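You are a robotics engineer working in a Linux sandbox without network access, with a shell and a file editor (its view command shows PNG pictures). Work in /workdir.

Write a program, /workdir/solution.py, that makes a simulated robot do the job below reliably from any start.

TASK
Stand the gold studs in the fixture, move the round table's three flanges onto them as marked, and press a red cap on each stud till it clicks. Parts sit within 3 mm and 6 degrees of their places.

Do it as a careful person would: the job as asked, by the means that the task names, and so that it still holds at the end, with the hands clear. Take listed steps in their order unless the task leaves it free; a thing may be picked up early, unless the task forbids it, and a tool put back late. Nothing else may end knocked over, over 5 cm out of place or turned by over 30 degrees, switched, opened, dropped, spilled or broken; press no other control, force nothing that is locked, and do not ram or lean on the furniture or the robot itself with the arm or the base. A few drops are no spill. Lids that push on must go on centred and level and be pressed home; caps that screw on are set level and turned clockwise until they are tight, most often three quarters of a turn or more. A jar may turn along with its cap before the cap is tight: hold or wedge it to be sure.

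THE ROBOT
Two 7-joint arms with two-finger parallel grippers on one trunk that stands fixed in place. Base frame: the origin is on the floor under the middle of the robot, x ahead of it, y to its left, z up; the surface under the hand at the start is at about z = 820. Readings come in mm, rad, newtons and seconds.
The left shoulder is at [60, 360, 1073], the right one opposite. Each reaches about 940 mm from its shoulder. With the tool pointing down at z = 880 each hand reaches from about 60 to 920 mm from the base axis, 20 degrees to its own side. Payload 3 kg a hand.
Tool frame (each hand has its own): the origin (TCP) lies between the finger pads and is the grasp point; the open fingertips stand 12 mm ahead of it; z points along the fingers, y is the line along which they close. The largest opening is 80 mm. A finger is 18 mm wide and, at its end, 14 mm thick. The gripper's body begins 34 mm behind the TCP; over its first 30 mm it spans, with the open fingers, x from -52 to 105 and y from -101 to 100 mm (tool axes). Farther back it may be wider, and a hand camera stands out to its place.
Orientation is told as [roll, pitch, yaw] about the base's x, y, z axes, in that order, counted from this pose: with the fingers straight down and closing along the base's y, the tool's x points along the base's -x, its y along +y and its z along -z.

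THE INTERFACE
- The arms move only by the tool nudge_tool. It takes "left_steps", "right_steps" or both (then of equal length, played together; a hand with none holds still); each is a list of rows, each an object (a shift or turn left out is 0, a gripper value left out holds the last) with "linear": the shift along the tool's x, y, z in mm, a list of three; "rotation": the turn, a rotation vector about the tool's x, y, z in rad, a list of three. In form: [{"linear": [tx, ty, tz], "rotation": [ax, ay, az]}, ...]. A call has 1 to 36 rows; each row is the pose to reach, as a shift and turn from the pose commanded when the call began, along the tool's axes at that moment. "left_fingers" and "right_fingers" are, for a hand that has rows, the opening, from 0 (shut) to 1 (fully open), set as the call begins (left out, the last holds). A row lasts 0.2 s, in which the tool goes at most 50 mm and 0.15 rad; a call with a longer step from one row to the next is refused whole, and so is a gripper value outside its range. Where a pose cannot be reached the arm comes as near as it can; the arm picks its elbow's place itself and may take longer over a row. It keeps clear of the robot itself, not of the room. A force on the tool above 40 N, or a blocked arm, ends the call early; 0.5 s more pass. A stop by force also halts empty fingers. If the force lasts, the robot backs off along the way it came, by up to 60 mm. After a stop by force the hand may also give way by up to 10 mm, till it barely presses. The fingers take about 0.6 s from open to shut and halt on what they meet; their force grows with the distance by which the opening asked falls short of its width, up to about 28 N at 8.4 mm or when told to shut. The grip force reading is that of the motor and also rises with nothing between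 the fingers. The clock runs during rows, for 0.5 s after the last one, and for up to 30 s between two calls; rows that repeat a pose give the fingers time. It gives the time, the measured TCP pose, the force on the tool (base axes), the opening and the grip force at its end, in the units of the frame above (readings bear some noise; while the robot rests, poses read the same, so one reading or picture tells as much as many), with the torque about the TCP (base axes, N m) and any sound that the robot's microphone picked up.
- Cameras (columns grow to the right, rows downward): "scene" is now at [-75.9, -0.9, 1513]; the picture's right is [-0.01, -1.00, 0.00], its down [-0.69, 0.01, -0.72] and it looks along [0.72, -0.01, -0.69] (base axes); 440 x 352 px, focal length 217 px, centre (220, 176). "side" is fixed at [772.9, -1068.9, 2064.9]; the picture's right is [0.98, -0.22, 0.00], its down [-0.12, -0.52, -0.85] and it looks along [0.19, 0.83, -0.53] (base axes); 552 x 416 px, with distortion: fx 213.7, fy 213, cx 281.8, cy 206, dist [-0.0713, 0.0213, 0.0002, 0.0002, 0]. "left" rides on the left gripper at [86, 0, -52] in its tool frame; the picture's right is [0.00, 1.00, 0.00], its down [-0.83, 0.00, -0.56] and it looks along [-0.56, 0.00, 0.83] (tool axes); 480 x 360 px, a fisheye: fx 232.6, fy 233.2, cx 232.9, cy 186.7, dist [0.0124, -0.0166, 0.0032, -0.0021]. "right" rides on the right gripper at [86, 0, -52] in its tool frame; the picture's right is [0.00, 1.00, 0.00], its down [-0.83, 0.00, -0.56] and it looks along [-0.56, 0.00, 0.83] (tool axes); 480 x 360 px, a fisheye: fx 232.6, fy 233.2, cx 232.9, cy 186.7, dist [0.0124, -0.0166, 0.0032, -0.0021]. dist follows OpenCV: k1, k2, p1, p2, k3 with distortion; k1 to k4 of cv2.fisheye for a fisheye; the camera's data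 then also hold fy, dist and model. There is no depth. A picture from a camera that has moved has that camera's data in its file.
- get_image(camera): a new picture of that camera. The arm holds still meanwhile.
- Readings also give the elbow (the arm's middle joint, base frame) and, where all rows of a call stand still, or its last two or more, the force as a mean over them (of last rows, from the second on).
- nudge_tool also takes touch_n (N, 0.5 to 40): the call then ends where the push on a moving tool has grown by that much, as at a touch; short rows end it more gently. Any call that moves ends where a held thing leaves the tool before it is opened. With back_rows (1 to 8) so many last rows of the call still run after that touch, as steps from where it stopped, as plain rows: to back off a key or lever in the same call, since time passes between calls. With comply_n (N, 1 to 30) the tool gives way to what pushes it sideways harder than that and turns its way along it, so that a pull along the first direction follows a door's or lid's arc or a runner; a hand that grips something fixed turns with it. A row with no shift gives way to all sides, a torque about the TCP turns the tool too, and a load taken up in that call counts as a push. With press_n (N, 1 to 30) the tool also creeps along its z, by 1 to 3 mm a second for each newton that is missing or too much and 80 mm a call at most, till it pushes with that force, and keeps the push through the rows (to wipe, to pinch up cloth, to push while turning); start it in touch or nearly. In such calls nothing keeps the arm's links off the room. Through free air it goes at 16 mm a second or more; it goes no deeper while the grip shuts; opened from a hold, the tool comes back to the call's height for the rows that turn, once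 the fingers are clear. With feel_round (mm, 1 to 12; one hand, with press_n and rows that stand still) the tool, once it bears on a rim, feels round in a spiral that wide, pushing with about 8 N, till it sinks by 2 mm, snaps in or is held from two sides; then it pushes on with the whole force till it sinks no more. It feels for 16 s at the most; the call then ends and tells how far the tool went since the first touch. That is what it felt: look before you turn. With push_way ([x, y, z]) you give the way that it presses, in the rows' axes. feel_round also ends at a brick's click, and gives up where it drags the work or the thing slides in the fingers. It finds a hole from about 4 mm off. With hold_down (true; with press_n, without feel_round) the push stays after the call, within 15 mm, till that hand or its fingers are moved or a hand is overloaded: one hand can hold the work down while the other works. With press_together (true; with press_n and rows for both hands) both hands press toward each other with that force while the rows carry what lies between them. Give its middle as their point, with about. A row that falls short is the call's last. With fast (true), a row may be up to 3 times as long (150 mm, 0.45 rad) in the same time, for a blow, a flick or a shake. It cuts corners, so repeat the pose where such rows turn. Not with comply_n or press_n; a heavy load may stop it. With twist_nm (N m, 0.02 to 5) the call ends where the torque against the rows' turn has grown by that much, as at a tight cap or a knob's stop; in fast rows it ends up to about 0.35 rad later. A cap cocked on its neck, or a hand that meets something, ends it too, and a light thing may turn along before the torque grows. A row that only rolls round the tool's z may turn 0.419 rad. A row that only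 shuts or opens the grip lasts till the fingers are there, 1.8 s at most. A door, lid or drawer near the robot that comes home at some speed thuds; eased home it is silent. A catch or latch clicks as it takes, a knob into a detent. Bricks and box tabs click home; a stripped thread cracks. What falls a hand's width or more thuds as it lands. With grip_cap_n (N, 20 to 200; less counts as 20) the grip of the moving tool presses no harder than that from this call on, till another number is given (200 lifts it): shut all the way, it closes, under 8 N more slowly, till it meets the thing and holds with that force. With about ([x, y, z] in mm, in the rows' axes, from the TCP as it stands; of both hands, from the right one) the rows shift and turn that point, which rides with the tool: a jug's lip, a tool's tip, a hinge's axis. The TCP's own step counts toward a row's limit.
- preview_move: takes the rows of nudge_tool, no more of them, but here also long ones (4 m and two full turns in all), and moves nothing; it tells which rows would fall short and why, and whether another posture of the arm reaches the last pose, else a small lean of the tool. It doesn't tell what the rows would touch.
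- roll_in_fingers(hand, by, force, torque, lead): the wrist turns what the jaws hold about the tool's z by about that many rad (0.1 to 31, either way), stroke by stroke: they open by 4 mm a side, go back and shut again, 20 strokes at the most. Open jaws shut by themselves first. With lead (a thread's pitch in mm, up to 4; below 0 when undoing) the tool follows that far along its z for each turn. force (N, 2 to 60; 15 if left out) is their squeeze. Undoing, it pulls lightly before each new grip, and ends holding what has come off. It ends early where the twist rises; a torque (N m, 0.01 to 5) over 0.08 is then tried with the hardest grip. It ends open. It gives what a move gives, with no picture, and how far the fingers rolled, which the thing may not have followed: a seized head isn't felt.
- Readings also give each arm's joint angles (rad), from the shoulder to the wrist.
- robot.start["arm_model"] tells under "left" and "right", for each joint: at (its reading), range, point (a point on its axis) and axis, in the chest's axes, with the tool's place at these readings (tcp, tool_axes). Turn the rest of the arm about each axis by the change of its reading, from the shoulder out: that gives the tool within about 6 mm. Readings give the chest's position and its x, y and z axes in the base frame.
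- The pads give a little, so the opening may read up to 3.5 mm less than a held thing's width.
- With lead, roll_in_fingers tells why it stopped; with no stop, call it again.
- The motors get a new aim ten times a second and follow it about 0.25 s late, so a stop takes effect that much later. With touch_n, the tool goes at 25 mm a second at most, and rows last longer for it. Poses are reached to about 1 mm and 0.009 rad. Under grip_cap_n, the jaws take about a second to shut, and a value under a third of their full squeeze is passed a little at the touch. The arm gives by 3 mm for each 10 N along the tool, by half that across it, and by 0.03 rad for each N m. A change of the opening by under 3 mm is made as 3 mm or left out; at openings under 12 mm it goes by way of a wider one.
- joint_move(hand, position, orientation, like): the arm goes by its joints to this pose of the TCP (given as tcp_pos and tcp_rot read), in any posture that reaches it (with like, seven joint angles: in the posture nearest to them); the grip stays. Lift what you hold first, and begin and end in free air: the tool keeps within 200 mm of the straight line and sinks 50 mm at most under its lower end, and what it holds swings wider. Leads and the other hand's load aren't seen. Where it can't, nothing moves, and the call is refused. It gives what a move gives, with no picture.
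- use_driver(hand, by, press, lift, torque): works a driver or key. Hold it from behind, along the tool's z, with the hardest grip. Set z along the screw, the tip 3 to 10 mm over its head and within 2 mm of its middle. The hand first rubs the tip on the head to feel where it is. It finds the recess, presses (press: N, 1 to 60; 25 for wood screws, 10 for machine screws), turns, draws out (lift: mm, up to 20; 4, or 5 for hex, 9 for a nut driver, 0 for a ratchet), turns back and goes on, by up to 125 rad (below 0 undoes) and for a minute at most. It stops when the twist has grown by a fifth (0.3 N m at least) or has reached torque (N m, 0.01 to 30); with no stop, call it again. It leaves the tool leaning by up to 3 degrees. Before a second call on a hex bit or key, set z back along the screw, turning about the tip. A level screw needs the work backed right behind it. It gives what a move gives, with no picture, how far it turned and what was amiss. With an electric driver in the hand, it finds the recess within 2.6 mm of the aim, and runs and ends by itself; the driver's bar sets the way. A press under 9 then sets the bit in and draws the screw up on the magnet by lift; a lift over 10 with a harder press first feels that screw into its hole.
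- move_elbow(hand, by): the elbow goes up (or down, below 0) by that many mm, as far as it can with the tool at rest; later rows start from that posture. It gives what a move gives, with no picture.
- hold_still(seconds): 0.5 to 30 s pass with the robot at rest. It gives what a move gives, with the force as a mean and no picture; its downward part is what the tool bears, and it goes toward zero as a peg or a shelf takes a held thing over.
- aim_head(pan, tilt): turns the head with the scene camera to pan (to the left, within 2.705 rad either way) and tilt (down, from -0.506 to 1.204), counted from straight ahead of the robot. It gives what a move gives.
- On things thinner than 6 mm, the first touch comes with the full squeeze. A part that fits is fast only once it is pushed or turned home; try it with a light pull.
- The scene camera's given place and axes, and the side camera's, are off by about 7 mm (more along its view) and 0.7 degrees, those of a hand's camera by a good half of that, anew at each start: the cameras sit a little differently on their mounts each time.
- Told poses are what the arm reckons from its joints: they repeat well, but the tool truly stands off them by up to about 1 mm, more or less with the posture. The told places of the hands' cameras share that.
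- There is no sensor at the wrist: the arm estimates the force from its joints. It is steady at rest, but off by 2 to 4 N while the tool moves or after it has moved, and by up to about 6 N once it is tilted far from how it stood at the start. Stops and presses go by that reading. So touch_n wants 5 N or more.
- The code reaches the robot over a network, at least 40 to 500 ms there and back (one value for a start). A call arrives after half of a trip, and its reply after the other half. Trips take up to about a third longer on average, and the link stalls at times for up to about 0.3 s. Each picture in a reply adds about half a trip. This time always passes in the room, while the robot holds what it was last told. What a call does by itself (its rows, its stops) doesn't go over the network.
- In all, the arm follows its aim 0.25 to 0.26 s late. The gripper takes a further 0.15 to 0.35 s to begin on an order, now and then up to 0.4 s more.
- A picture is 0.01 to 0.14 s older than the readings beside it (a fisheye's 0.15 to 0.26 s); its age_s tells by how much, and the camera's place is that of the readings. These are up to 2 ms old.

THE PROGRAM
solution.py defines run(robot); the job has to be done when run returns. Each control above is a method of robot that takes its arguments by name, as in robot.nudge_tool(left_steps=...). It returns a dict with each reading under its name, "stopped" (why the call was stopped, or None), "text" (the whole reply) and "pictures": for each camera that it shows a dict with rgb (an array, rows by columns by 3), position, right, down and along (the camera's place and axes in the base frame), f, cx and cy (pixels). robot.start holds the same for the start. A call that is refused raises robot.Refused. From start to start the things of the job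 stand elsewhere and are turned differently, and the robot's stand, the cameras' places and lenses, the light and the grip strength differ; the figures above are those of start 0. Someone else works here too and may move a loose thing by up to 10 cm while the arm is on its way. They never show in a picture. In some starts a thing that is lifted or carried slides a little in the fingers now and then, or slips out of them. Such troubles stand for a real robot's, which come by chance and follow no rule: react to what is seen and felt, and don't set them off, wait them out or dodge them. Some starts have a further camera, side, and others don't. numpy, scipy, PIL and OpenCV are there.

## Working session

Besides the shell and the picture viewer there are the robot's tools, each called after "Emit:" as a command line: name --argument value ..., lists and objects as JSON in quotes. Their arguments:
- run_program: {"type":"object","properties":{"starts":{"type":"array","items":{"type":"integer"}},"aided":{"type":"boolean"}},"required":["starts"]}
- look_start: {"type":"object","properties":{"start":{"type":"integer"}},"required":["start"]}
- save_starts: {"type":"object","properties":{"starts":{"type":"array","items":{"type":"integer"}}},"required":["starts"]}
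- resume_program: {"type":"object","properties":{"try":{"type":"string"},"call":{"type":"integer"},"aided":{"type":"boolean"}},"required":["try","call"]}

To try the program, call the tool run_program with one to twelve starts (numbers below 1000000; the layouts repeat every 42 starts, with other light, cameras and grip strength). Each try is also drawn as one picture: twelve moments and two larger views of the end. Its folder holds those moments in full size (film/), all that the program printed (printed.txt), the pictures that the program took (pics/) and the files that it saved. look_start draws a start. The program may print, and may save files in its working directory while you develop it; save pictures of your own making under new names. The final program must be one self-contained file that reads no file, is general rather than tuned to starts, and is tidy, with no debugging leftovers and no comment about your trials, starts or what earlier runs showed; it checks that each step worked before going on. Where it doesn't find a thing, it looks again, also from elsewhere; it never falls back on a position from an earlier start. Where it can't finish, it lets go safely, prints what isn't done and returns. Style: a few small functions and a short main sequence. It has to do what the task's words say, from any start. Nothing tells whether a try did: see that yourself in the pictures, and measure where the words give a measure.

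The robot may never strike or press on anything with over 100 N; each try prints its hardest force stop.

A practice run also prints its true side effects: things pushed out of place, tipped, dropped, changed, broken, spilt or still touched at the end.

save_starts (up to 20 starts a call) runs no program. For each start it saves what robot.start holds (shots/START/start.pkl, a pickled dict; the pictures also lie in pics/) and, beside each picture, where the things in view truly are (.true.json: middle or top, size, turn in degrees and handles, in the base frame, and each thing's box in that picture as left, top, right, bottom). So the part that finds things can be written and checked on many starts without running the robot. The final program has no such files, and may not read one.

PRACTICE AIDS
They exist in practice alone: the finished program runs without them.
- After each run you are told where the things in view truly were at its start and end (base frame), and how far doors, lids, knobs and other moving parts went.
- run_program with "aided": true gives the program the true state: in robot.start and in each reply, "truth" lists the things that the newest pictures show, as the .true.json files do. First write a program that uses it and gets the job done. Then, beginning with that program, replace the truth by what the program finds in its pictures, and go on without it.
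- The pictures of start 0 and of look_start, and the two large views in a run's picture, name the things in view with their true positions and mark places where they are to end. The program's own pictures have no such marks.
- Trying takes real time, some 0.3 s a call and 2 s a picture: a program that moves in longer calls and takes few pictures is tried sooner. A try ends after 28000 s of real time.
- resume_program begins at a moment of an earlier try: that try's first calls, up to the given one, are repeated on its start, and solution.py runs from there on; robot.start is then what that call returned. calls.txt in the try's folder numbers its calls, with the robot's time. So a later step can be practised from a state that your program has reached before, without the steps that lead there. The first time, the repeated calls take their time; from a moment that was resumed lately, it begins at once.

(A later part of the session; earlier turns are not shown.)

```bash
cd /workdir && cat src/i_put.py src/j_rake.py src/k_job.py
```

```text
# ---------------------------------------------------------------- putting down

def resting(arm, centres, yaws, pitch):
    """Poses of the hand that set the held part on the bench at these places."""
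    poses = pose_at(centres, yaws, pitch)
    poses[:, :2] -= (arm.carried(poses) - poses)[:, :2]
    lowest = min(placed(arm.load(), poses[0])[:, 2].min() + 0.6, placed(hand_skin(0), poses[0])[:, 2].min() - 1.2)
    return shifted(poses, (BENCH - lowest) * UP)


def release(cell, arm):
    part = arm.held
    part.pose, arm.held, cell.focus = arm.carried(arm.pose), None, arm.pose[:3]
    arm.fingers(min(arm.width + 15, 80))
    cell.parts.append(part)
    return part


def put_down(cell, arm, poses, costs):
    """Sets the held part down from the best free one of the poses, and checks that it rests there."""
    prisms, skin = widened(cell.obstacles()[1:], 4), np.vstack([hand_skin(arm.width + 15), arm.load()])
    free = room(skin, poses, prisms, 2) > 1
    paths = (way_in(pose, arm.width + 15, prisms, arm.load(), prisms) for _, pose, _ in cell.ranked([arm], poses[free], costs[free]))
    option = cell.begin((arm, path) for path in paths if path)
    if not option:
        raise Trouble(f"there is no place for a {arm.held.kind}")
    _, near, goal = option[1]
    arm.move(near)
    with arm.visit(goal, step=3.5, force=6):
        part = release(cell, arm)
    part.pose[4] = LYING[part.kind] if part.lying else 0
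    part.pose[2] += BENCH - part.points()[:, 2].min()
    confirm(cell, part, look(cell, arm))


def tipped_pitch(arm):
    """The pitch at which the hand sets its part down: on its foot, if the grip allows that."""
    part, pitch = arm.carried(arm.pose), arm.pose[4]
    if arm.held.flat or abs(pitch - TIPPING_PITCH) > 1.5 or abs(part[4]) < 45:
        return pitch
    return min(pitch - part[4] - 7, 60) if part[4] < 0 and abs(wrap(arm.grip[3])) < 25 else pitch + 83 * (part[4] > 135)


def set_aside(cell, arm):
    """Puts the held part on the free bench before the fixture: standing ones in rows, others in the open."""
    x, y, yaws = combinations([-430, -385, -340], np.arange(-500, 230, 22), np.arange(0, 360, 30))
    places, kind = cell.station.point(x, y, 830), arm.held.kind
    poses = resting(arm, places, yaws, tipped_pitch(arm))
    parts, space = arm.carried(poses), gap(places, cell.obstacles()[1:], 130)
    costs = cell.left.strain(pose_at(places, -70)) + 0.02 * norm(places - arm.pose[:3], axis=1)
    if kind in POSTURES and abs(parts[0, 4]) < 45:
        costs += 0.6 * (x + 430) + 500 * (space < 33)
    elif kind in POSTURES:
        next_grips = pose_at(places + 6 * UP, parts[:, 3], TIPPING_PITCH)
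        blocked = room(hand_skin(30), next_grips, cell.obstacles()[1:], 6) < 5
        costs += 0.4 * (130 - space) + 80 * blocked + np.minimum(*(other.strain(next_grips) for other in cell.arms))
    else:
        costs += 0.8 * (130 - space) + (kind == "rake") * 0.1 * abs(places[:, 1])
    put_down(cell, arm, poses, costs)


def tidy(cell, part, margin=2.4):
    """Brings a part to the free bench, or one step nearer to standing there; tells whether it could be gripped."""
    arm = pick(cell, part, any_grips, cell.arms, margin)
    if arm:
        set_aside(cell, arm)
    return bool(arm)


# ---------------------------------------------------------------- pushing parts to where the fingers can take them

RAKE_PLACE, RAKE_LEVELS, RAKE_OVER = (-180, -940, 823), (828.5, 834.5), 841.5
RAKE_HOLDS = combinations(np.arange(-180, 180, 15), (0, 18, 35, 45, 53))      # the hand's turn and pitch
RAKE_SKIN = np.vstack([SKINS["rake"], rod(10, (-14, -30), 3) - [46, 0, 0]])
RAKE_EDGES = [      # a point on the edge, the angle of its normal, and how unsure a push with it is
    (34.7, 21.2, 61, 0), (42.6, 16.8, 61, 3), (26.8, 25.6, 61, 3), (49.6, 13, 61, 10), (57.3, 6.5, 30, 22), (59, 0, 0, 26),
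    (0, 35.5, 90, 12), (-34.7, 21.2, 119, 0), (-26.8, 25.6, 119, 3)]
FINGERTIPS = ((0, (-14, 14)), (80, (40, 54)), (80, (-54, -40)))      # an opening, and the tip's two sides (tool y)
RAKE_HOLE = [(0, 0, normal, -10) for normal in (30, 90, 150)]       # a lying cap is caught in the middle hole
EASY_PLACES = np.array([      # where the hand gets at a part, and how narrow each place is
    *((-191, y, 0) for y in range(-120, 121, 20)), (-175, -128, 0), (-160, -138, 0), (-145, -143, 0), (-128, -154, 8),
    (-113, -167, 12), (-101, -175, 12), (-89, -181, 10), (-76, -188, 8), (-66, -201, 3), (-55, -208, 3),
    (-55, -265, 0), (-65, -285, 0), (-70, -305, 0), (-75, -325, 0), (-135, -350, 0)])


def rake_hands(rakes, turns, pitches):
    """Poses of a hand that holds the rake by its rear stud; with no turn, the fingers point along the rake."""
    return pose_at(rakes[..., :3] - 46 * heading(rakes[..., 3]) + 21 * UP, rakes[..., 3] + 180 + turns, pitches)


def rake_grips(rake, turns, pitches, costs=0):
    """Grips on either stud of the rake."""
    hands = np.vstack([rake_hands(rake.pose + pose_at([0, 0, 0], end), turns, pitches) for end in (0, 180)])
    return np.c_[hands, np.full(len(hands), 10), costs + np.tile(0.2 * pitches + 10 * (abs(turns) < 25), 2)]


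def find_rake(cell):
    """Looks for the spare studded flange, which serves as a rake, where it was last or where it belongs."""
    place = cell.rake.centre if cell.rake else cell.station.point(*RAKE_PLACE)
    cell.parts, views = [part for part in cell.parts if part is not cell.rake], []
    for _ in range(4):
        views += filter(None, [look_at(cell, cell.arms, place * [1, 1, 0] + 823 * UP, None, 65, 200, views)])
        if len(views) > 1:
            rake = best_part("rake", views, grid(120, 6) + [*place[:2], 823])
            if rake.shows_in(views):
                if cell.rake and abs(wrap(rake.pose[3] - cell.rake.pose[3])) > 90:
                    rake.pose[3] += 180
                cell.rake, cell.parts = rake, cell.parts + [rake]
                return
    raise Trouble("the spare flange was not found")


def rake_is_out(cell):
    if cell.rake_home is None:
        return False
    change = cell.rake.pose - cell.rake_home
    return norm(change[:3]) > 15 or abs(wrap(change[3])) > 15


def move_rake(cell, arms):
    """Carries the rake to the free bench, where both hands can take it in any way."""
    arm = pick(cell, cell.rake, lambda rake: rake_grips(rake, *RAKE_HOLDS), arms)
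    if not arm:
        raise Trouble("the spare flange is out of reach")
    set_aside(cell, arm)


def fetch_rake(cell):
    if cell.rake not in cell.parts:
        find_rake(cell)
    if cell.rake_home is None:
        cell.rake_home = cell.rake.pose.copy()
    if not rake_is_out(cell):
        move_rake(cell, [cell.right])


def return_rake(cell):
    """Puts the rake back as it was found, by a grip that also suits that place."""
    if cell.rake not in cell.parts:
        return find_rake(cell)
    arm, home = cell.right, Part("rake", cell.rake_home)
    hands = rake_grips(home, *RAKE_HOLDS)[:, :-2]
    costs = 2 * arm.strain(hands) + 500 * (room(hand_skin(25), hands, cell.obstacles(cell.rake)[1:]) < 7)
    if not pick(cell, cell.rake, lambda rake: rake_grips(rake, *RAKE_HOLDS, costs), [arm]):
        return move_rake(cell, cell.arms)
    offsets, turns = np.vstack([ring(0, 1), ring(8, 6)] * 3), np.repeat([0, -5, 5], 7)
    poses = resting(arm, home.centre + offsets, home.pose[3] - arm.grip[3] + turns, arm.pose[4])
    put_down(cell, arm, poses, norm(offsets, axis=1) + abs(turns))


def goals_for(cell, part):
    """The easy places that are in reach, not crowded, and not where the part already is: x, y, z and narrowness."""
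    goals = cell.station.point(*EASY_PLACES.T[:2], 822.5)
    hands = pose_at(goals + 15 * UP, bearing(goals - cell.station.origin), 17)
    usable = (np.minimum(*(arm.strain(hands) for arm in cell.arms)) < 85) & (norm((goals - part.centre)[:, :2], axis=1) > 10)
    crowded = gap(goals, cell.obstacles(part, cell.rake)[len(FURNITURE):]) < 30
    return np.c_[goals, EASY_PLACES[:, 2] + 40 * crowded][usable]


def remoteness(cell, goals, points):
    """How far points on the bench are from the goals; a push that is barred counts as a long way."""
    points = (points * [1, 1, 0] + 822.5 * UP)[:, None]
    ways, prisms = goals[:, :3] - points, cell.station.prisms()[1:]
    ahead = gap(points + np.linspace(0.1, 1, 10)[:, None, None, None] * ways, prisms, 6).min(0) < 5
    behind = gap(points - 30 * unit(ways) + 10 * UP, prisms, 16) < 15
    under = np.maximum(TABLE_RADIUS - norm((points[:, 0] - cell.station.origin)[:, :2], axis=1), 0)
    lengths = norm(ways, axis=-1)
    return (lengths + goals[:, 3] + (lengths > 10) * (150 * ahead + 90 * behind)).min(1) + under


def barriers(cell, margin, *ignored):
    """What a pushing tool has to avoid: the furniture, by the margin, and the loose parts."""
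    prisms = cell.obstacles(cell.rake, *ignored)
    return np.vstack([widened(prisms[1:len(FURNITURE)], margin), widened(prisms[len(FURNITURE):], 1.5)])


def strokes(cell, part, skin, starts, margin, within, ignored=()):
    """Straight pushes that bring a part nearer to an easy place, and within so much of it: cost, start's number, shift.

    The best come first; pushes like those that were made before cost more."""
    (poses, ways, doubts), prisms, goals = starts, barriers(cell, margin, part, *ignored), goals_for(cell, part)
    doubts = doubts + sum(30 * (norm(poses[:, :3] - pose[:3], axis=1) + abs(wrap(poses[:, 3] - pose[3])) < 25) for pose in cell.pushes)
    foot, others = part.points()[part.points()[:, 2] < part.centre[2]] + UP, cell.obstacles(part, cell.rake, *ignored)
    k, found, most = np.arange(len(poses)), [], min(within, remoteness(cell, goals, part.centre[None])[0] - 6)
    for length in (0, *range(8, 32, 4), *range(32, 150, 8)):
        moves = max(length - 5, 0) * heading(np.arange(0, 360, 10))
        passable = gap(foot + moves[:, None], others, 4).min(1) > min(gap(foot, others).min(), 0.5) - 0.3
        k = k[passable[ways[k] // 10]]
        k = k[clear(skin, shifted(poses[k], length * heading(ways[k])), prisms)]
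        left = remoteness(cell, goals, part.centre + moves)[ways[k] // 10]
        found.append(np.c_[doubts[k] * (0.5 + length / 60) + 0.15 * length + left, k, length * heading(ways[k])][left < most])
    found = np.vstack(found)
    return [(cost, int(k), np.array(shift)) for cost, k, *shift in found[np.argsort(found[:, 0])]]


def sweep(arm, poses, rise):
    """Feels its way from pose to pose as far as it gets, and comes back; given a rise, it lifts off the last stretch."""
    with ExitStack() as way_back:
        if not any(way_back.enter_context(arm.visit(pose, step=5, force=9)) for pose in poses[:-1]):
            start = arm.pose
            arm.feel(poses[-1], step=5, force=9)
            arm.nudge(between(arm.pose, shifted(arm.pose, rise * UP) if rise else start, 12, 5))


def find_again(cell, part, start, end):
    """Looks for a part after a push from start to end."""
    cell.parts.remove(part)
    cell.pushes.append(start)
    cell.focus = part.centre + (end - start)[:3]
    look_round(cell, cell.focus)


def finger_starts(cell, part, sides):
    """Poses of the hand with the fingertip between two sides (tool y) just behind the part; the ways; how unsure that is."""
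    way, yaw, pitch, aside, level = combinations(np.arange(0, 360, 10), np.arange(0, 360, 15), (0, 16, -16, 35), (0, -6, 6), (2, 5, 8))
    poses = pose_at(np.outer(part.points()[:, 2].min() + level + tip_drop(pitch), UP), yaw, pitch)
    tips, ahead = placed(np.array([*product((-9, 9), sides, (12.5, 4))]), poses) * [1, 1, 0], heading(way)
    slack = 3.5 + np.einsum("ijk,ik->ij", tips - tips.mean(1, keepdims=True), ahead).max(1) + (
        (part.centre - part.points()) @ ahead.T).max(0)
    poses[:, :2] = (part.centre - tips.mean(1) - slack[:, None] * ahead + aside[:, None] * heading(way + 90))[:, :2]
    doubts = 0.5 * abs((way - yaw + 45) % 90 - 45) + 1.5 * abs(aside) + 0.1 * abs(pitch) + level
    return poses, way, doubts + np.minimum(*(arm.strain(poses) for arm in cell.arms))


def finger_plans(cell, found):
    """Arm, path and opening for each stroke (cost, start, shift, opening) that a hand can get to, the best first."""
    for _, start, shift, opening in sorted(found, key=lambda stroke: stroke[0]):
        for arm, pose, _ in cell.ranked(cell.arms, start[None], 0):
            path = way_in(pose, opening, widened(cell.obstacles(), 0.5), np.zeros((0, 3)), [])
            if path:
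                yield arm, path + [shifted(pose, shift)], opening


def finger_stroke(cell, part, found, dip=0):
    """Makes the best of the strokes, lower by the dip, and looks for the part again; tells whether there was one."""
    option = cell.begin(finger_plans(cell, found))
    if option:
        (arm, (_, near, start, end), opening), planned, cell.focus = option, part.centre, part.centre
        arm.fingers(opening)
        arm.move(near)
        confirm(cell, part, look(cell, arm))
        if norm(part.centre - planned) < 3:
            sweep(arm, shifted(np.array([start, end]), -dip * UP), 3 * dip)
            find_again(cell, part, start, end)
    return bool(option)


def shoves(cell, part, within):
    """Pushes with the shut fingers or with one finger of the open hand."""
    for opening, sides in FINGERTIPS:
        starts = finger_starts(cell, part, sides)
        for cost, k, shift in strokes(cell, part, hand_skin(opening), starts, 1.5, within)[:80]:
            yield cost, starts[0][k], shift, opening


def rolls(cell, cap):
    """Strokes of a fingertip just over a lying cap that would roll it nearer to an easy place."""
    way, yaw, behind, aside = combinations(cap.pose[3] + np.r_[-90, 90], np.arange(0, 360, 10), (5, 2, -1, -3), (0, -5, 5))
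    moves, goals = (behind + 7)[:, None] * heading(way), goals_for(cell, cap)
    tips = cap.centre + 21 * UP - behind[:, None] * heading(way) + aside[:, None] * heading(way + 90)
    gains = remoteness(cell, goals, cap.centre[None]) - remoteness(cell, goals, cap.centre + moves)
    for opening, sides in FINGERTIPS:
        starts, skin = pose_at(tips - np.mean(sides) * heading(yaw + 90), yaw), hand_skin(opening) + 3.5 * UP
        free = [clear(skin, shifted(starts, share * moves), barriers(cell, 1, cap)) for share in (0, 1, 2)]
        for k in np.flatnonzero(np.all(free, 0) & (gains > 3)):
            yield abs(aside[k]) - 3 * behind[k], starts[k], 2 * moves[k], opening


def shove(cell, part, within):
    return finger_stroke(cell, part, shoves(cell, part, within))


def roll(cell, part):
    return part.kind == "cap" and part.lying and finger_stroke(cell, part, rolls(cell, part), dip=3.5)


def rake_starts(part):
    """Poses of the rake with an edge just behind the part, the ways to push from them, and how unsure that is."""
    levels = [level for level in RAKE_LEVELS if level - 2 < part.points()[:, 2].max()]
    edges = np.array(RAKE_EDGES + RAKE_HOLE if part.kind == "cap" and part.lying else RAKE_EDGES)
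    way, edge, mirror, lean, level = combinations(np.arange(0, 360, 10), range(len(edges)), (1, -1), (0, -12, 12, -24, 24), levels)
    x, y, normal, doubt = (edges[edge] * np.c_[mirror ** 2, mirror, mirror, mirror ** 2]).T
    facing, yaw = heading(way + lean), way + lean - normal
    body = part.points()[part.points()[:, 2] > RAKE_LEVELS[0] - 4]
    slack = np.where(edge < len(RAKE_EDGES), 4.5 + ((part.centre - body) @ facing.T).max(0), -3)
    rakes = pose_at(part.centre - slack[:, None] * facing - x[:, None] * heading(yaw) - y[:, None] * heading(yaw + 90), yaw)
    rakes[:, 2] = level
    return rakes, way, doubt + 0.5 * abs(lean) + 3 * (level - RAKE_LEVELS[0])


def rake_ways(rake, prisms):
    """Ways for the rake to its first pose: down from above, level in under the round table, and down again."""
    lifted = pose_at([*rake[:2], RAKE_OVER], rake[3])
    for length, early, way in product((0, 30, 60, 95, 130), (0, 16), heading(np.arange(0, 360, 20))):
        path = [shifted(lifted, length * way + 90 * UP), shifted(lifted, length * way), shifted(lifted, early * way), rake]
        if early <= length and (length or way[0] == 1) and clear(RAKE_SKIN, trace(path, 6), prisms).all():
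            yield np.array(path)


def rake_plans(cell, part, margin, *limits):
    """The strokes that a hand can make, the best first: arm, the rake's path and last rise, and the grip's turn and pitch."""
    (turns, pitches), hand, alone = RAKE_HOLDS, hand_skin(10), Part("rake", pose_at([0, 0, 823], 0))
    usable = np.flatnonzero(clear(hand_skin(25), rake_hands(alone.pose, turns, pitches), alone.prisms(), 1.5))
    fitting, ways, starts, prisms = {}, {}, rake_starts(part), barriers(cell, 2)
    for _, key, shift in strokes(cell, part, RAKE_SKIN, starts, margin, *limits):
        rake, holds = starts[0][key], fitting.get(key, usable)
        rise = (RAKE_OVER - rake[2]) * (norm(rake[:2] - part.centre[:2]) < 10)
        for share in (0, 1, 0.5, 0.25, 0.75)[key in fitting:]:
            holds = holds[clear(hand, rake_hands(shifted(rake, share * shift), turns[holds], pitches[holds]), prisms)]
            fitting.setdefault(key, holds)
        holds = holds[clear(hand, rake_hands(shifted(rake, shift + rise * UP), turns[holds], pitches[holds]), prisms)]
        costs = 0.2 * pitches[holds] + 10 * (abs(np.sin(np.radians(turns[holds]))) < 0.4)
        for arm, _, k in cell.ranked(cell.arms, rake_hands(rake, turns[holds], pitches[holds]), costs)[:6]:
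            turn, pitch = turns[holds[k]], pitches[holds[k]]
            if key not in ways:
                ways[key] = list(islice(rake_ways(rake, barriers(cell, margin)), 30))
            for path in ways[key]:
                hands = rake_hands(trace(path, 5), turn, pitch)
                if arm.strain(hands).max() < 85 and clear(hand, hands, prisms).all():
                    yield arm, np.vstack([path, shifted(rake, shift)]), rise, turn, pitch
                    break
            else:
                fitting[key] = fitting[key][fitting[key] != holds[k]]


def rake_out(cell, part, *limits):
    """Draws a part some way out from under the round table; tells whether there was a stroke for it."""
    for arm, path, rise, turn, pitch in islice(rake_plans(cell, part, *limits), 12):
        fetch_rake(cell)
        hands = rake_hands(path, turn, pitch)
        hands[:, 3] = arm.wound(hands[-2])[3]
        if pick(cell, cell.rake, lambda rake: rake_grips(rake, np.array([turn]), pitch), [arm]):
            if cell.try_travel(arm, hands):
                sweep(arm, hands[1:], rise)
            set_aside(cell, arm)
            find_again(cell, part, *path[-2:])
            return True
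    return False


# ---------------------------------------------------------------- assembling

HEIGHTS = {"stud": 851.0, "cap": 860.0, **dict.fromkeys(FLANGES, 839.0)}


def places(cell, kind):
    """Where the middles of the parts of a kind are to end."""
    ys = [cell.seats[kind]] if kind in FLANGES else [y + end for y in SEATS_Y for end in (46, -46)]
    return cell.station.point(FIXTURE_X, np.array(ys), HEIGHTS[kind])


def offset(cell, part):
    """How far a part is from the nearest place for it."""
    return min(part.centre - places(cell, part.kind), key=norm)


def over_place(cell, part):
    aligned = abs(wrap(2 * (part.pose[3] - cell.station.yaw - 90))) < 8 if part.flat else part.standing
    return aligned and norm(offset(cell, part)[:2]) < (2.2 if part.kind == "stud" else 3.5)


def in_place(cell, part):
    return over_place(cell, part) and offset(cell, part)[2] < 2.2


def free_place(cell, kind):
    taken = [part.centre - offset(cell, part) for part in cell.all(kind) if over_place(cell, part)]
    return next(place for place in places(cell, kind) if all(norm(place - other) > 1 for other in taken))


def plain_grips(part):
    return wall_grips(part) if part.flat else top_grips(part)


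def at_hand(cell, part):
    """Whether the left hand can take the part from above, well away from the fixture and the round table."""
    x, y, z = cell.station.local(part.centre)
    return (x < -310 or y < -320) and z < 860 and any(approaches(cell, part, plain_grips(part), [cell.left], 3))


def hover(cell, arm, poses, lift, opening):
    """Goes to just above the best of the poses, and gives that pose."""
    spaces = room(hand_skin(opening), poses, cell.obstacles(*cell.all(*FLANGES, "cap"))[1:], 12)
    option = cell.begin((arm, [shifted(pose, lift * UP), pose]) for _, pose, _ in cell.ranked([arm], poses, -8 * spaces))
    if not option:
        raise Trouble("the fixture is out of reach")
    cell.focus = option[1][-1][:3]
    return option[1][-1]


def holding(arm, centre, yaws):
    """Poses of the upright hand that bring the middle of what it holds to the centre."""
    poses = pose_at(centre, yaws)
    return shifted(poses, centre - arm.carried(poses)[..., :3])


def take_up(cell, part):
    """Picks the part up from above with the left hand; if that cannot get at it, the part is moved elsewhere."""
    if not pick(cell, part, plain_grips, [cell.left]):
        gather(cell, [part])
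        raise Trouble(f"a {part.kind} was out of the left hand's reach")
    return cell.left


def seat_stud(cell, stud):
    arm, place = take_up(cell, stud), free_place(cell, "stud")
    goal = hover(cell, arm, holding(arm, place, np.arange(0, 360, 30)), 14, 25)
    with arm.visit(shifted(goal, -3 * UP), step=2, force=6):
        if arm.pose[2] > goal[2] + 1.6:
            arm.press(8, feel_round=3)
        if norm((arm.pose - goal)[:3] / [1, 1, 1.3]) > 5:
            raise Trouble("a stud has not found its pocket")
        release(cell, arm)
    stud.pose[:3] = place
    confirm(cell, stud, look(cell, arm))


def examine(cell, arm):
    """Looks at how a flange sits in the hand."""
    flange, view = arm.held, arm.look().furnish(cell.station.prisms()[:1])
    *centre, yaw, pitch, _ = arm.carried(arm.pose)
    flange.choose([view], np.vstack([pose_at(centre + grid(6, 2), yaw + turn, pitch) for turn in range(-12, 13, 2)]))
    flange.fit([view])
    if not flange.shows_in([view]):
        raise Trouble(f"the {flange.kind} flange was not made out in the hand")
    arm.take(flange)


def lay_flange(cell, flange):
    arm, (place,) = take_up(cell, flange), places(cell, flange.kind)
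    for lift in (45, 30):
        yaw = cell.station.yaw - 90 - wrap(2 * arm.grip[3]) / 2
        goal = hover(cell, arm, holding(arm, place + 8 * UP, [yaw]), lift, 32)
        if lift > 30:
            examine(cell, arm)
    with arm.visit(goal, step=2.5, force=6):
        if arm.pose[2] > goal[2] + 12:
            raise Trouble(f"the {flange.kind} flange does not go over its studs")
        release(cell, arm)
    flange.pose[:3] = place + 5 * UP


def cap_stud(cell, cap):
    arm, place = take_up(cell, cap), free_place(cell, "cap")
    goal = hover(cell, arm, holding(arm, place, np.arange(0, 360, 30)), 30, 30)
    with arm.visit(goal, step=2.5, force=6):
        if arm.pose[2] > goal[2] + 15:
            arm.press(8, feel_round=3)
        if arm.pose[2] > goal[2] + 15:
            arm.grip[4] += 180
            raise Trouble("a cap does not go over its stud; it may be upside down")
        clicked = any(arm.press(force).get("heard") for force in (20, 26))
        release(cell, arm)
    cap.pose[:3] = place + 5 * UP * (not clicked)


def press_home(cell, part):
    """Pushes a flange or a cap down with the fingertips, which also measures how high it sits."""
    arm, place = cell.left, part.centre - offset(cell, part)
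    opening, force, top = (34, 10, 3) if part.flat else (0, 30, 12)
    goal = hover(cell, arm, pose_at(place + (top + 12.5) * UP, cell.station.yaw + np.r_[0, 180]), 38, opening)
    arm.fingers(opening)
    with arm.visit(shifted(goal, -3 * UP), step=3, force=6):
        arm.press(force)
        part.pose[:3] = place + (arm.pose[2] - goal[2]) * UP
    if not in_place(cell, part):
        raise Trouble(f"a {part.kind} does not go home")


def inspect(cell):
    """Looks at the whole fixture, each seat from two sides."""
    for y in SEATS_Y:
        review(cell, [view for view in (look_at(cell, [cell.left], cell.station.point(FIXTURE_X, y, 850), yaw, 45, 170)
                                        for yaw in (35, -35)) if view])


def gather(cell, parts):
    """Brings one of the parts nearer to hand in the surest way there is: with the fingers, else with the rake."""
    parts = sorted(parts, key=lambda part: (cell.station.local(part.centre)[0] > -310, -norm(cell.station.local(part.centre)[:2])))
    small = [part for part in parts if not part.flat]
    ways = [(tidy, parts, 2.4), (tidy, parts, 1.4), (shove, small, 20), (rake_out, small, 5, 22), (rake_out, small, 2, 22),
            (tidy, parts, 0.3), (rake_out, small, 5, 999), (rake_out, small, 2, 999), (shove, small, 999),
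            (rake_out, small, 2, 999, small), (roll, small), (tidy, parts, -2.2)]
    if not any(way(cell, part, *options) for way, some, *options in ways for part in some):
        raise Trouble(f"a {parts[0].kind} is out of reach")


def advance(cell):
    """Takes the next step of the job, going by what is known; tells whether there was one."""
    search(cell)
    todo = [part for part in cell.all(*NEEDED) if not in_place(cell, part)]
    high = [part for part in todo if part.kind != "stud" and over_place(cell, part)]
    studs, flanges, caps = ([part for part in todo if part.kind in kinds] for kinds in (["stud"], FLANGES, ["cap"]))
    remote = [part for part in studs + caps + flanges * (not studs) if part not in high and not at_hand(cell, part)]
    stage = (bool(studs), bool(flanges), bool(caps))
    if high:
        press_home(cell, high[0])
    elif remote:
        gather(cell, remote)
    elif rake_is_out(cell):
        return_rake(cell)
    elif stage != cell.inspected and not studs:
        inspect(cell)
        cell.inspected = stage
    elif studs:
        seat_stud(cell, studs[0])
    elif flanges:
        lay_flange(cell, flanges[0])
    elif caps:
        cap_stud(cell, caps[0])
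    else:
        return False
    return True


def recover(cell):
    """After a setback: puts down what the hands still hold, and looks at where it happened."""
    for arm in cell.arms:
        arm.note(cell.robot.hold_still(seconds=0.5), arm.pose)
        if arm.held and arm.width < 4:
            arm.held, cell.focus = None, arm.pose[:3]
        if arm.held:
            set_aside(cell, arm)
    if cell.focus is not None:
        on_table = norm(cell.station.local(cell.focus)[:2]) < TABLE_RADIUS and cell.focus[2] > 880
        look_round(cell, np.r_[cell.focus[:2], 895 if on_table else 840])


def work(cell):
    """Goes on step by step till the job is done, or till too many setbacks come in a row."""
    for _ in range(200):
        try:
            if cell.setbacks:
                recover(cell)
            if not cell.seats:
                survey(cell)
            if not advance(cell):
                return
            cell.setbacks = 0
        except (Trouble, cell.robot.Refused) as trouble:
            print("Setback:", trouble)
            cell.setbacks += 1
            if cell.setbacks > 8:
                return


def withdraw(cell, arm):
    """Parks the hand; what it still holds goes to the free bench, or else onto whatever is below it."""
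    with suppress(Trouble, cell.robot.Refused):
        if arm.held:
            set_aside(cell, arm)
    with suppress(Trouble, cell.robot.Refused):
        if arm.held:
            with arm.visit(pose_at([*arm.pose[:2], BENCH], *arm.pose[3:])):
                release(cell, arm)
        cell.park(arm)


def report(cell):
    missing = {kind: count - sum(in_place(cell, part) for part in cell.all(kind)) for kind, count in NEEDED.items()}
    undone = [f"{count} {kind}{' flange' * (kind in FLANGES)} not in place" for kind, count in missing.items() if count]
    undone += ["the spare flange is not back in its place"] * int(rake_is_out(cell))
    print("Not done: " + ", ".join(undone) if undone else "Done.")


def run(robot):
    cell = Cell(robot)
    work(cell)
    for arm in cell.arms:
        withdraw(cell, arm)
    report(cell)
```

```bash
cd /workdir && cat dev.py t_flg.py t_gather.py ed.py build.py gs.sh lg.sh; cat sim0.py ol.py; cat t_fl.py; cat t_sl.py
```

```text
# ---- dev hooks
import pickle, time, functools, traceback, builtins, copy
np.set_printoptions(precision=1, suppress=True, linewidth=200)
REC=[]; T0=time.time(); STATE={'t':0,'truth':[],'calls':0,'depth':0,'cell':None,'last':None}
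LOG=open('log.txt','w')
def log(*a): builtins.print('[%4.0f|%4.0f|c%d|v%d]'%(STATE['t'],time.time()-T0,STATE['calls'],len(REC))+' '*STATE['depth'],*a,flush=True,file=LOG)
NP=[0]
def print(*a):
    NP[0]+=1; log('###',*a)
    if NP[0]<9 or 'one' in a[0]: builtins.print('[%d]'%STATE['t'],' '.join(map(str,a))[:110])
def nm(p):
    if isinstance(p,Part):
        c=STATE['cell']
        return '%s%s'%(p.kind,np.r_[c.station.local(p.centre),p.pose[3:]] if p.pose is not None else '')
    if isinstance(p,Arm): return p.side
    if isinstance(p,(list,tuple)): return '['+' '.join(nm(q) for q in p[:12])+']'
    if isinstance(p,(Cell,View)) or callable(p): return ''
    if isinstance(p,np.ndarray) and p.size>7: return 'A%s'%(p.shape,)
    return str(p)
KINDS={'gold stud':'stud','red thread cap':'cap','brass flange':'brass','copper flange':'copper','blue flange':'blue','bare studded flange':'rake'}
def true_of(part):
    ts=[t for t in STATE['truth'] or [] if KINDS.get(t.get('name'))==part.kind]
    if not ts: return ''
    key=lambda t: np.array(t.get('centre',t.get('middle',[0,0,0])),float)
    t=min(ts,key=lambda t:norm(key(t)-part.centre))
    return 'err %s tyaw %s tilt %s'%(part.centre-key(t),t.get('yaw'),t.get('tilt'))
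class Spy:
    def __init__(s,r): s.r=r; s.start=r.start; s.Refused=r.Refused
    def __getattr__(s,n):
        def call(**k):
            STATE['calls']+=1
            r=getattr(s.r,n)(**k); STATE['t']=r.get('time_s',STATE['t'])
            if n=='get_image': STATE['truth']=r.get('truth'); STATE['last']=r['pictures'][k['camera']]
            if n=='preview_move' and 'every row is in reach' not in r['text']: log('preview:',r['text'][:110])
            if n=='nudge_tool':
                side='left' if 'left_steps' in k else 'right'
                if r['stopped'] or r.get('heard') or 'press_n' in k or 'touch_n' in k or side+'_fingers' in k:
                    c=STATE['cell']; p=np.array(r[side+'_tcp_pos'])
                    log('nudge',side[0],{a:(round(b,2) if isinstance(b,float) else b) for a,b in k.items() if 'steps' not in a},'@',c.station.local(p) if c.station else p,'F',np.array(r[side+'_contact_force']),'w',r[side+'_grip_width'],'stop:',str(r['stopped'])[:70],r.get('heard') or '', r['text'].split('\n')[0][:150] if 'feel_round' in k else '')
            return r
        return call
_look=Arm.look
def _look2(self):
    v=_look(self)
    pickle.dump(dict(pic=dict(STATE['last']),side=self.side,pose=self.pose.copy(),axes=self.axes.copy(),width=self.width,mount=self.mount.copy(),truth=STATE['truth']),open('view%03d.pkl'%len(REC),'wb'))
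    REC.append(0); return v
Arm.look=_look2
def traced(name,after=None,before=True):
    f=globals()[name]
    def g(*a,**k):
        if before: log(name,*[nm(x) for x in a],k or '')
        STATE['depth']+=1
        try: r=f(*a,**k)
        finally: STATE['depth']-=1
        if after: after(r,*a)
        return r
    globals()[name]=g
for _n in 'seat_stud lay_flange cap_stud press_home inspect tidy shove roll rake_out return_rake recover set_aside look_round find_rake grasp'.split(): traced(_n)
traced('confirm',lambda r,c,p,v: log('confirm',nm(p),'sup %.2f %.2f'%p.support([v]),true_of(p)),False)
traced('examine',lambda r,c,a: log('examine',nm(a.held),'grip',a.grip,true_of(a.held)),False)
traced('review',lambda r,c,v: log('review',len(v),'lacking',lacking(c),*[nm(p) for p in c.parts if any(norm(p.centre-w.eye)<270 for w in v)]),False)
traced('calibrate',lambda r,a,v,s: log('calibrate',a.side,r[0].origin,'%.2f %.2f'%(r[0].yaw,r[1]),a.mount*[1,1,1,57,57,57]),False)
_sweep=sweep
def sweep(arm,poses,rise):
    c=STATE['cell']; log('sweep',arm.side,*[np.r_[c.station.local(p[:3]),p[3:]] for p in poses],'rise',rise,'grip',arm.grip if arm.held else ''); _sweep(arm,poses,rise)
traced('find_again')
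_nudge=Arm.nudge
def _nudge2(self,poses,**o):
    r=_nudge(self,poses,**o)
    if not o and (norm(self.pose[:3]-poses[-1,:3])>4 or norm(self.pose[3:]-poses[-1,3:])>2): log('SHORT',self.side,'at',self.pose,'goal',poses[-1],'rows',len(poses),'from',poses[0],'joints',np.round(r[self.side+'_joint angles'],2).tolist(),r['text'].split('\n')[0][:200])
    return r
Arm.nudge=_nudge2
_advance=advance
LIMIT=3600; GATHER_ONLY=False
def advance(cell):
    if STATE['t']>LIMIT: print('Not done: time limit'); return False
    r=cell.robot; cell.robot=None
    for a in cell.arms: a.robot=None
    pickle.dump(dict(calls=STATE['calls'],cell={k:v for k,v in cell.__dict__.items() if k in('focus','inspected','setbacks','rake_home','seats','pushes')},station=(cell.station.origin,cell.station.yaw),parts=[(p.kind,p.pose) for p in cell.parts],arms=[(a.mount,a.bias,a.pose,a.opening) for a in cell.arms]),open('state%04d.pkl'%STATE['calls'],'wb'))
    cell.robot=r
    for a in cell.arms: a.robot=r
    return _advance(cell)
_init=Cell.__init__
def _init2(self,robot): STATE['cell']=self; _init(self,robot)
Cell.__init__=_init2
def restore(cell,d):
    cell.__dict__.update(d['cell']); cell.station=Station(*d['station']); cell.parts=[Part(*p) for p in d['parts']]
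    cell.rake=next((p for p in cell.parts if p.kind=='rake'),None)
    for a,(m,b,p,o) in zip(cell.arms,d['arms']): a.mount,a.bias,a.opening=m,b,o; a.note(cell.robot.start,p)
    STATE['calls']=d['calls']
_seat=seat_stud
def seat_stud(*a):
    if GATHER_ONLY: print('gather done'); raise SystemError
    _seat(*a)
_run=run
def run(robot):
    try: _run(Spy(robot))
    except SystemError: pass
    except Exception:
        log(traceback.format_exc()); builtins.print(traceback.format_exc()[-700:])
def advance(cell):
    if STATE['t']>700: print('Not done: time limit'); raise SystemError
    search(cell)
    caps=[p for p in cell.all('cap') if norm(cell.station.local(p.centre)[:2]-(-160,-168))<25 and norm(cell.station.origin[:2]-(815,75))<9]
    rem=caps or [p for p in cell.all(*FLANGES) if not at_hand(cell,p)]
    if not rem: print('flanges done'); raise SystemError
    gather(cell,rem); return True
GATHER_ONLY=True; LIMIT=1300
_at=at_hand
def at_hand(cell,part): return cell.station.local(part.centre)[1]<-335 or cell.station.local(part.centre)[0]<-300 or _at(cell,part)
import glob
def sub(f,a,b):
    f=glob.glob(f'/workdir/src/{f}_*.py')[0]; s=open(f).read(); assert s.count(a)==1,(f,s.count(a),a); open(f,'w').write(s.replace(a,b))
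def cut(f,a,b,new):
    """replace from the start of a up to (not including) b; b=None: to the end"""
    f=glob.glob(f'/workdir/src/{f}_*.py')[0]; s=open(f).read(); assert s.count(a)==1,(f,s.count(a),a); i=s.index(a); j=len(s) if b is None else s.index(b,i+1); open(f,'w').write(s[:i]+new+s[j:])
import sys,glob
# build.py [tail.py ...] -> solution.py ; also lib.py (no tail) for offline use
src=''.join(open(f).read() for f in sorted(glob.glob('/workdir/src/[a-z]_*.py'))).rstrip()+'\n'
open('/workdir/lib.py','w').write(src)
open('/workdir/solution.py','w').write(src+''.join('\n\n'+open(f).read() for f in sys.argv[1:]))
#!/bin/bash
(timeout 560 python t_grasp.py ${1:-0} > /tmp/g0.txt 2>&1 &) ; timeout 560 python t_grasp.py ${2:-1} > /tmp/g1.txt 2>&1; while pgrep -f t_grasp.py >/dev/null; do sleep 3; done; cat /tmp/g0.txt /tmp/g1.txt | sort -n | awk 'NF>2' | sed -E 's/ [0-9]+s ;/;/g; s/->[a-zA-Z]*/>/g; s/ p[0-9]+//g' | cut -c1-330
#!/bin/bash
# lg.sh run from to [width]: compact log between sim times
awk -v a=$2 -v b=$3 '{t=substr($0,2,4)+0; if(t>=a&&t<=b) print}' runs/$1/log.txt | sed -E "s/^\[ *([0-9]+)\| *[0-9]+\|c([0-9]+)\|v([0-9]+)\] */\1 c\2 v\3 /; s/np.float64//; s/stop: None//; s/ +/ /g; s/\[ /[/g; s/'//g; s/(left|right)_fingers/f/" | cut -c1-${4:-190}
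# offline world from truth
from ol import *
class FakeRobot:
    start={**{s+'_tcp_pos':np.array([400,480*g,1080.]) for s,g in(('left',1),('right',-1))},**{s+'_tcp_rot':[0,0,0] for s in('left','right')},**{s+'_grip_width':80 for s in('left','right')}}
def world(s):
    c=Cell(FakeRobot()); c.station=Station(np.array([*C[str(s)],0.]),0.)
    for t in ALL[str(s)]:
        k=KIND[t['name']]; ce=np.array(t['centre'],float)
        if k in FLANGES: pose=pose_at(ce,t['yaw'])
        elif t['tilt']<45: pose=pose_at(ce+[0,0,.5*(ce[2]==838)],0)
        elif k=='cap': pose=pose_at(ce,t['yaw']-90,-t['tilt'])
        else: pose=pose_at(ce,t['yaw']+90,-97)
        c.parts.append(Part(k,pose))
    return c
from lib import *
import pickle,glob,json,time
np.set_printoptions(precision=2,suppress=True,linewidth=200)
C=json.load(open('/workdir/centres.json'))
class FA: pass
CASTS={}
def loadview(f,mount=None):
    d=pickle.load(open(f,'rb')); a=FA(); a.casts=CASTS.setdefault(d['side']+f[:-12],[]); a.pose,a.axes,a.width,a.mount=d['pose'],d['axes'],d['width'],d['mount'] if mount is None else mount
    v=View(d['pic'],a); v.side=d['side']; v.truth=d['truth']; v.pose=d['pose']; v.name=f; v.rec=d; return v
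def loadrun(run): return [loadview(f) for f in sorted(glob.glob(f'/workdir/runs/{run}/view*.pkl'))]
def start_of(run): return int(run.split('start')[1])
def dots(v,sets,s=2,crop=None,text=None):
    x0,y0,x1,y1=crop or (0,0,480,360)
    im=cv2.resize(np.ascontiguousarray(v.rgb[y0:y1,x0:x1,::-1]),None,fx=s,fy=s,interpolation=cv2.INTER_CUBIC)
    for pts,col in sets:
        if len(pts):
            for u,w in (v.project(pts)+.5-[x0,y0])*s-.5: cv2.circle(im,(int(round(u)),int(round(w))),1,col,-1)
    if text: cv2.putText(im,text,(3,14),0,.5,(0,255,0),1)
    return im
def sheet(ims,cols,out='/workdir/v/m1.png'):
    h=max(i.shape[0] for i in ims);w=max(i.shape[1] for i in ims)
    ims=[cv2.copyMakeBorder(i,0,h-i.shape[0],0,w-i.shape[1],0) for i in ims]
    while len(ims)%cols: ims.append(np.zeros_like(ims[0]))
    cv2.imwrite(out,np.vstack([np.hstack(ims[i:i+cols]) for i in range(0,len(ims),cols)]))
ALL=json.load(open('/workdir/all_truth.json'))
KIND={'gold stud':'stud','red thread cap':'cap','brass flange':'brass','copper flange':'copper','blue flange':'blue','bare studded flange':'rake'}
def calibrated(run):
    V=loadrun(run); s=start_of(run)%42; V[0].furnish([block(-2000,2000,-2000,2000,BENCH)]); sc,S=spot_station(V[0]); info=[]
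    for side in('left','right'):
        a=FA(); a.mount=np.zeros(6); vs=[v for v in V[1:] if v.side==side]
        S2,q=calibrate(a,vs,S); info.append((q,a.mount,S2))
        if side=='left': S=S2
    return V[1:],S,info
from sim0 import *
import sys
rng=np.random.default_rng(0)
for s in range(42):
    c=world(s); out=[]
    c.parts=c.all(*FLANGES)
    for p in list(c.parts):
        best=None
        for m in (6,4,2.4,1.4,0.3,-2.2):
            o=next(approaches(c,p,any_grips(p),c.arms,m),None)
            if o: best=(m,o); break
        l=c.station.local(p.centre)
        if not best: out.append('%s(%d,%d,%d) NONE'%(p.kind,l[0],l[1],p.pose[3]))
        else:
            m,(arm,path,op,w)=best; g=path[-1]; st=arm.strain(g[None])[0]
            if m<6 or st>40 or w>17 or abs(g[4])>20: out.append('%s(%d,%d,%d) m%.1f %s p%d w%d s%d'%(p.kind,l[0],l[1],p.pose[3],m,arm.side[0],g[4],w,st))
    if out: print(s,c.station.origin[:2],' | '.join(out),flush=True)
import glob,re,sys
for d in sorted(sum((glob.glob(f'runs/{r}_start*') for r in sys.argv[1].split(',')),[])):
    L=open(d+'/log.txt').read().split('\n'); n=0; out=[]; last=None
    for i,l in enumerate(L):
        m=re.match(r'\[ *(\d+)\|.*?\] *grasp +(\w+) (\w+)\[(.*?)\] +\[(.*?)\] (\S+)',l)
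        if m: n+=1; last=(int(m[1]),m[2][0],m[3],[float(x) for x in m[4].split()],[float(x) for x in m[5].split()],m[6],i); w=None
        if last and "fingers': 0.0" in l: w=re.search(r' w (\S+)',l)[1]; tg=int(re.match(r'\[ *(\d+)',l)[1])
        if last and "slipped out" in l:
            t=int(re.match(r'\[ *(\d+)',l)[1]); st=next((x for x in L[i:last[6]:-1] if 'left the tool' in x),'')
            pos=re.search(r'@ \[(.*?)\]',st); row=re.search(r'row (\d+)',st)
            ctx=[re.sub(r'.*?\] +','',x,1).split()[0] for x in L[last[6]+1:i] if re.search(r'\] +(set_aside|sweep|examine)',x)]
            out.append(f'  #{n} t{t} +{t-tg}s {last[1]} {last[2]} pp{last[3][4]:.0f} hp{last[4][4]:.0f} w{w} from({last[3][0]:.0f},{last[3][1]:.0f}) at({" ".join(x.split(".")[0] for x in pos[1].split()) if pos else ""}) row{row[1] if row else ""} {",".join(ctx)} {"thud" if "thud" in st else ""}')
    print(d[5:],'L',int(d.split('start')[1])%42,'grasps',n); print('\n'.join(out)) if out else 0
```

```bash
cd /workdir; ls runs | tail -5; ls runs/032* | head; nproc
```

```text
032_start124
032_start125
032_start96
032_start98
032_start99
runs/032_start100:
calls.txt
film
film.png
log.txt
pics
printed.txt
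solution.py
state0068.pkl
state0085.pkl
2
```

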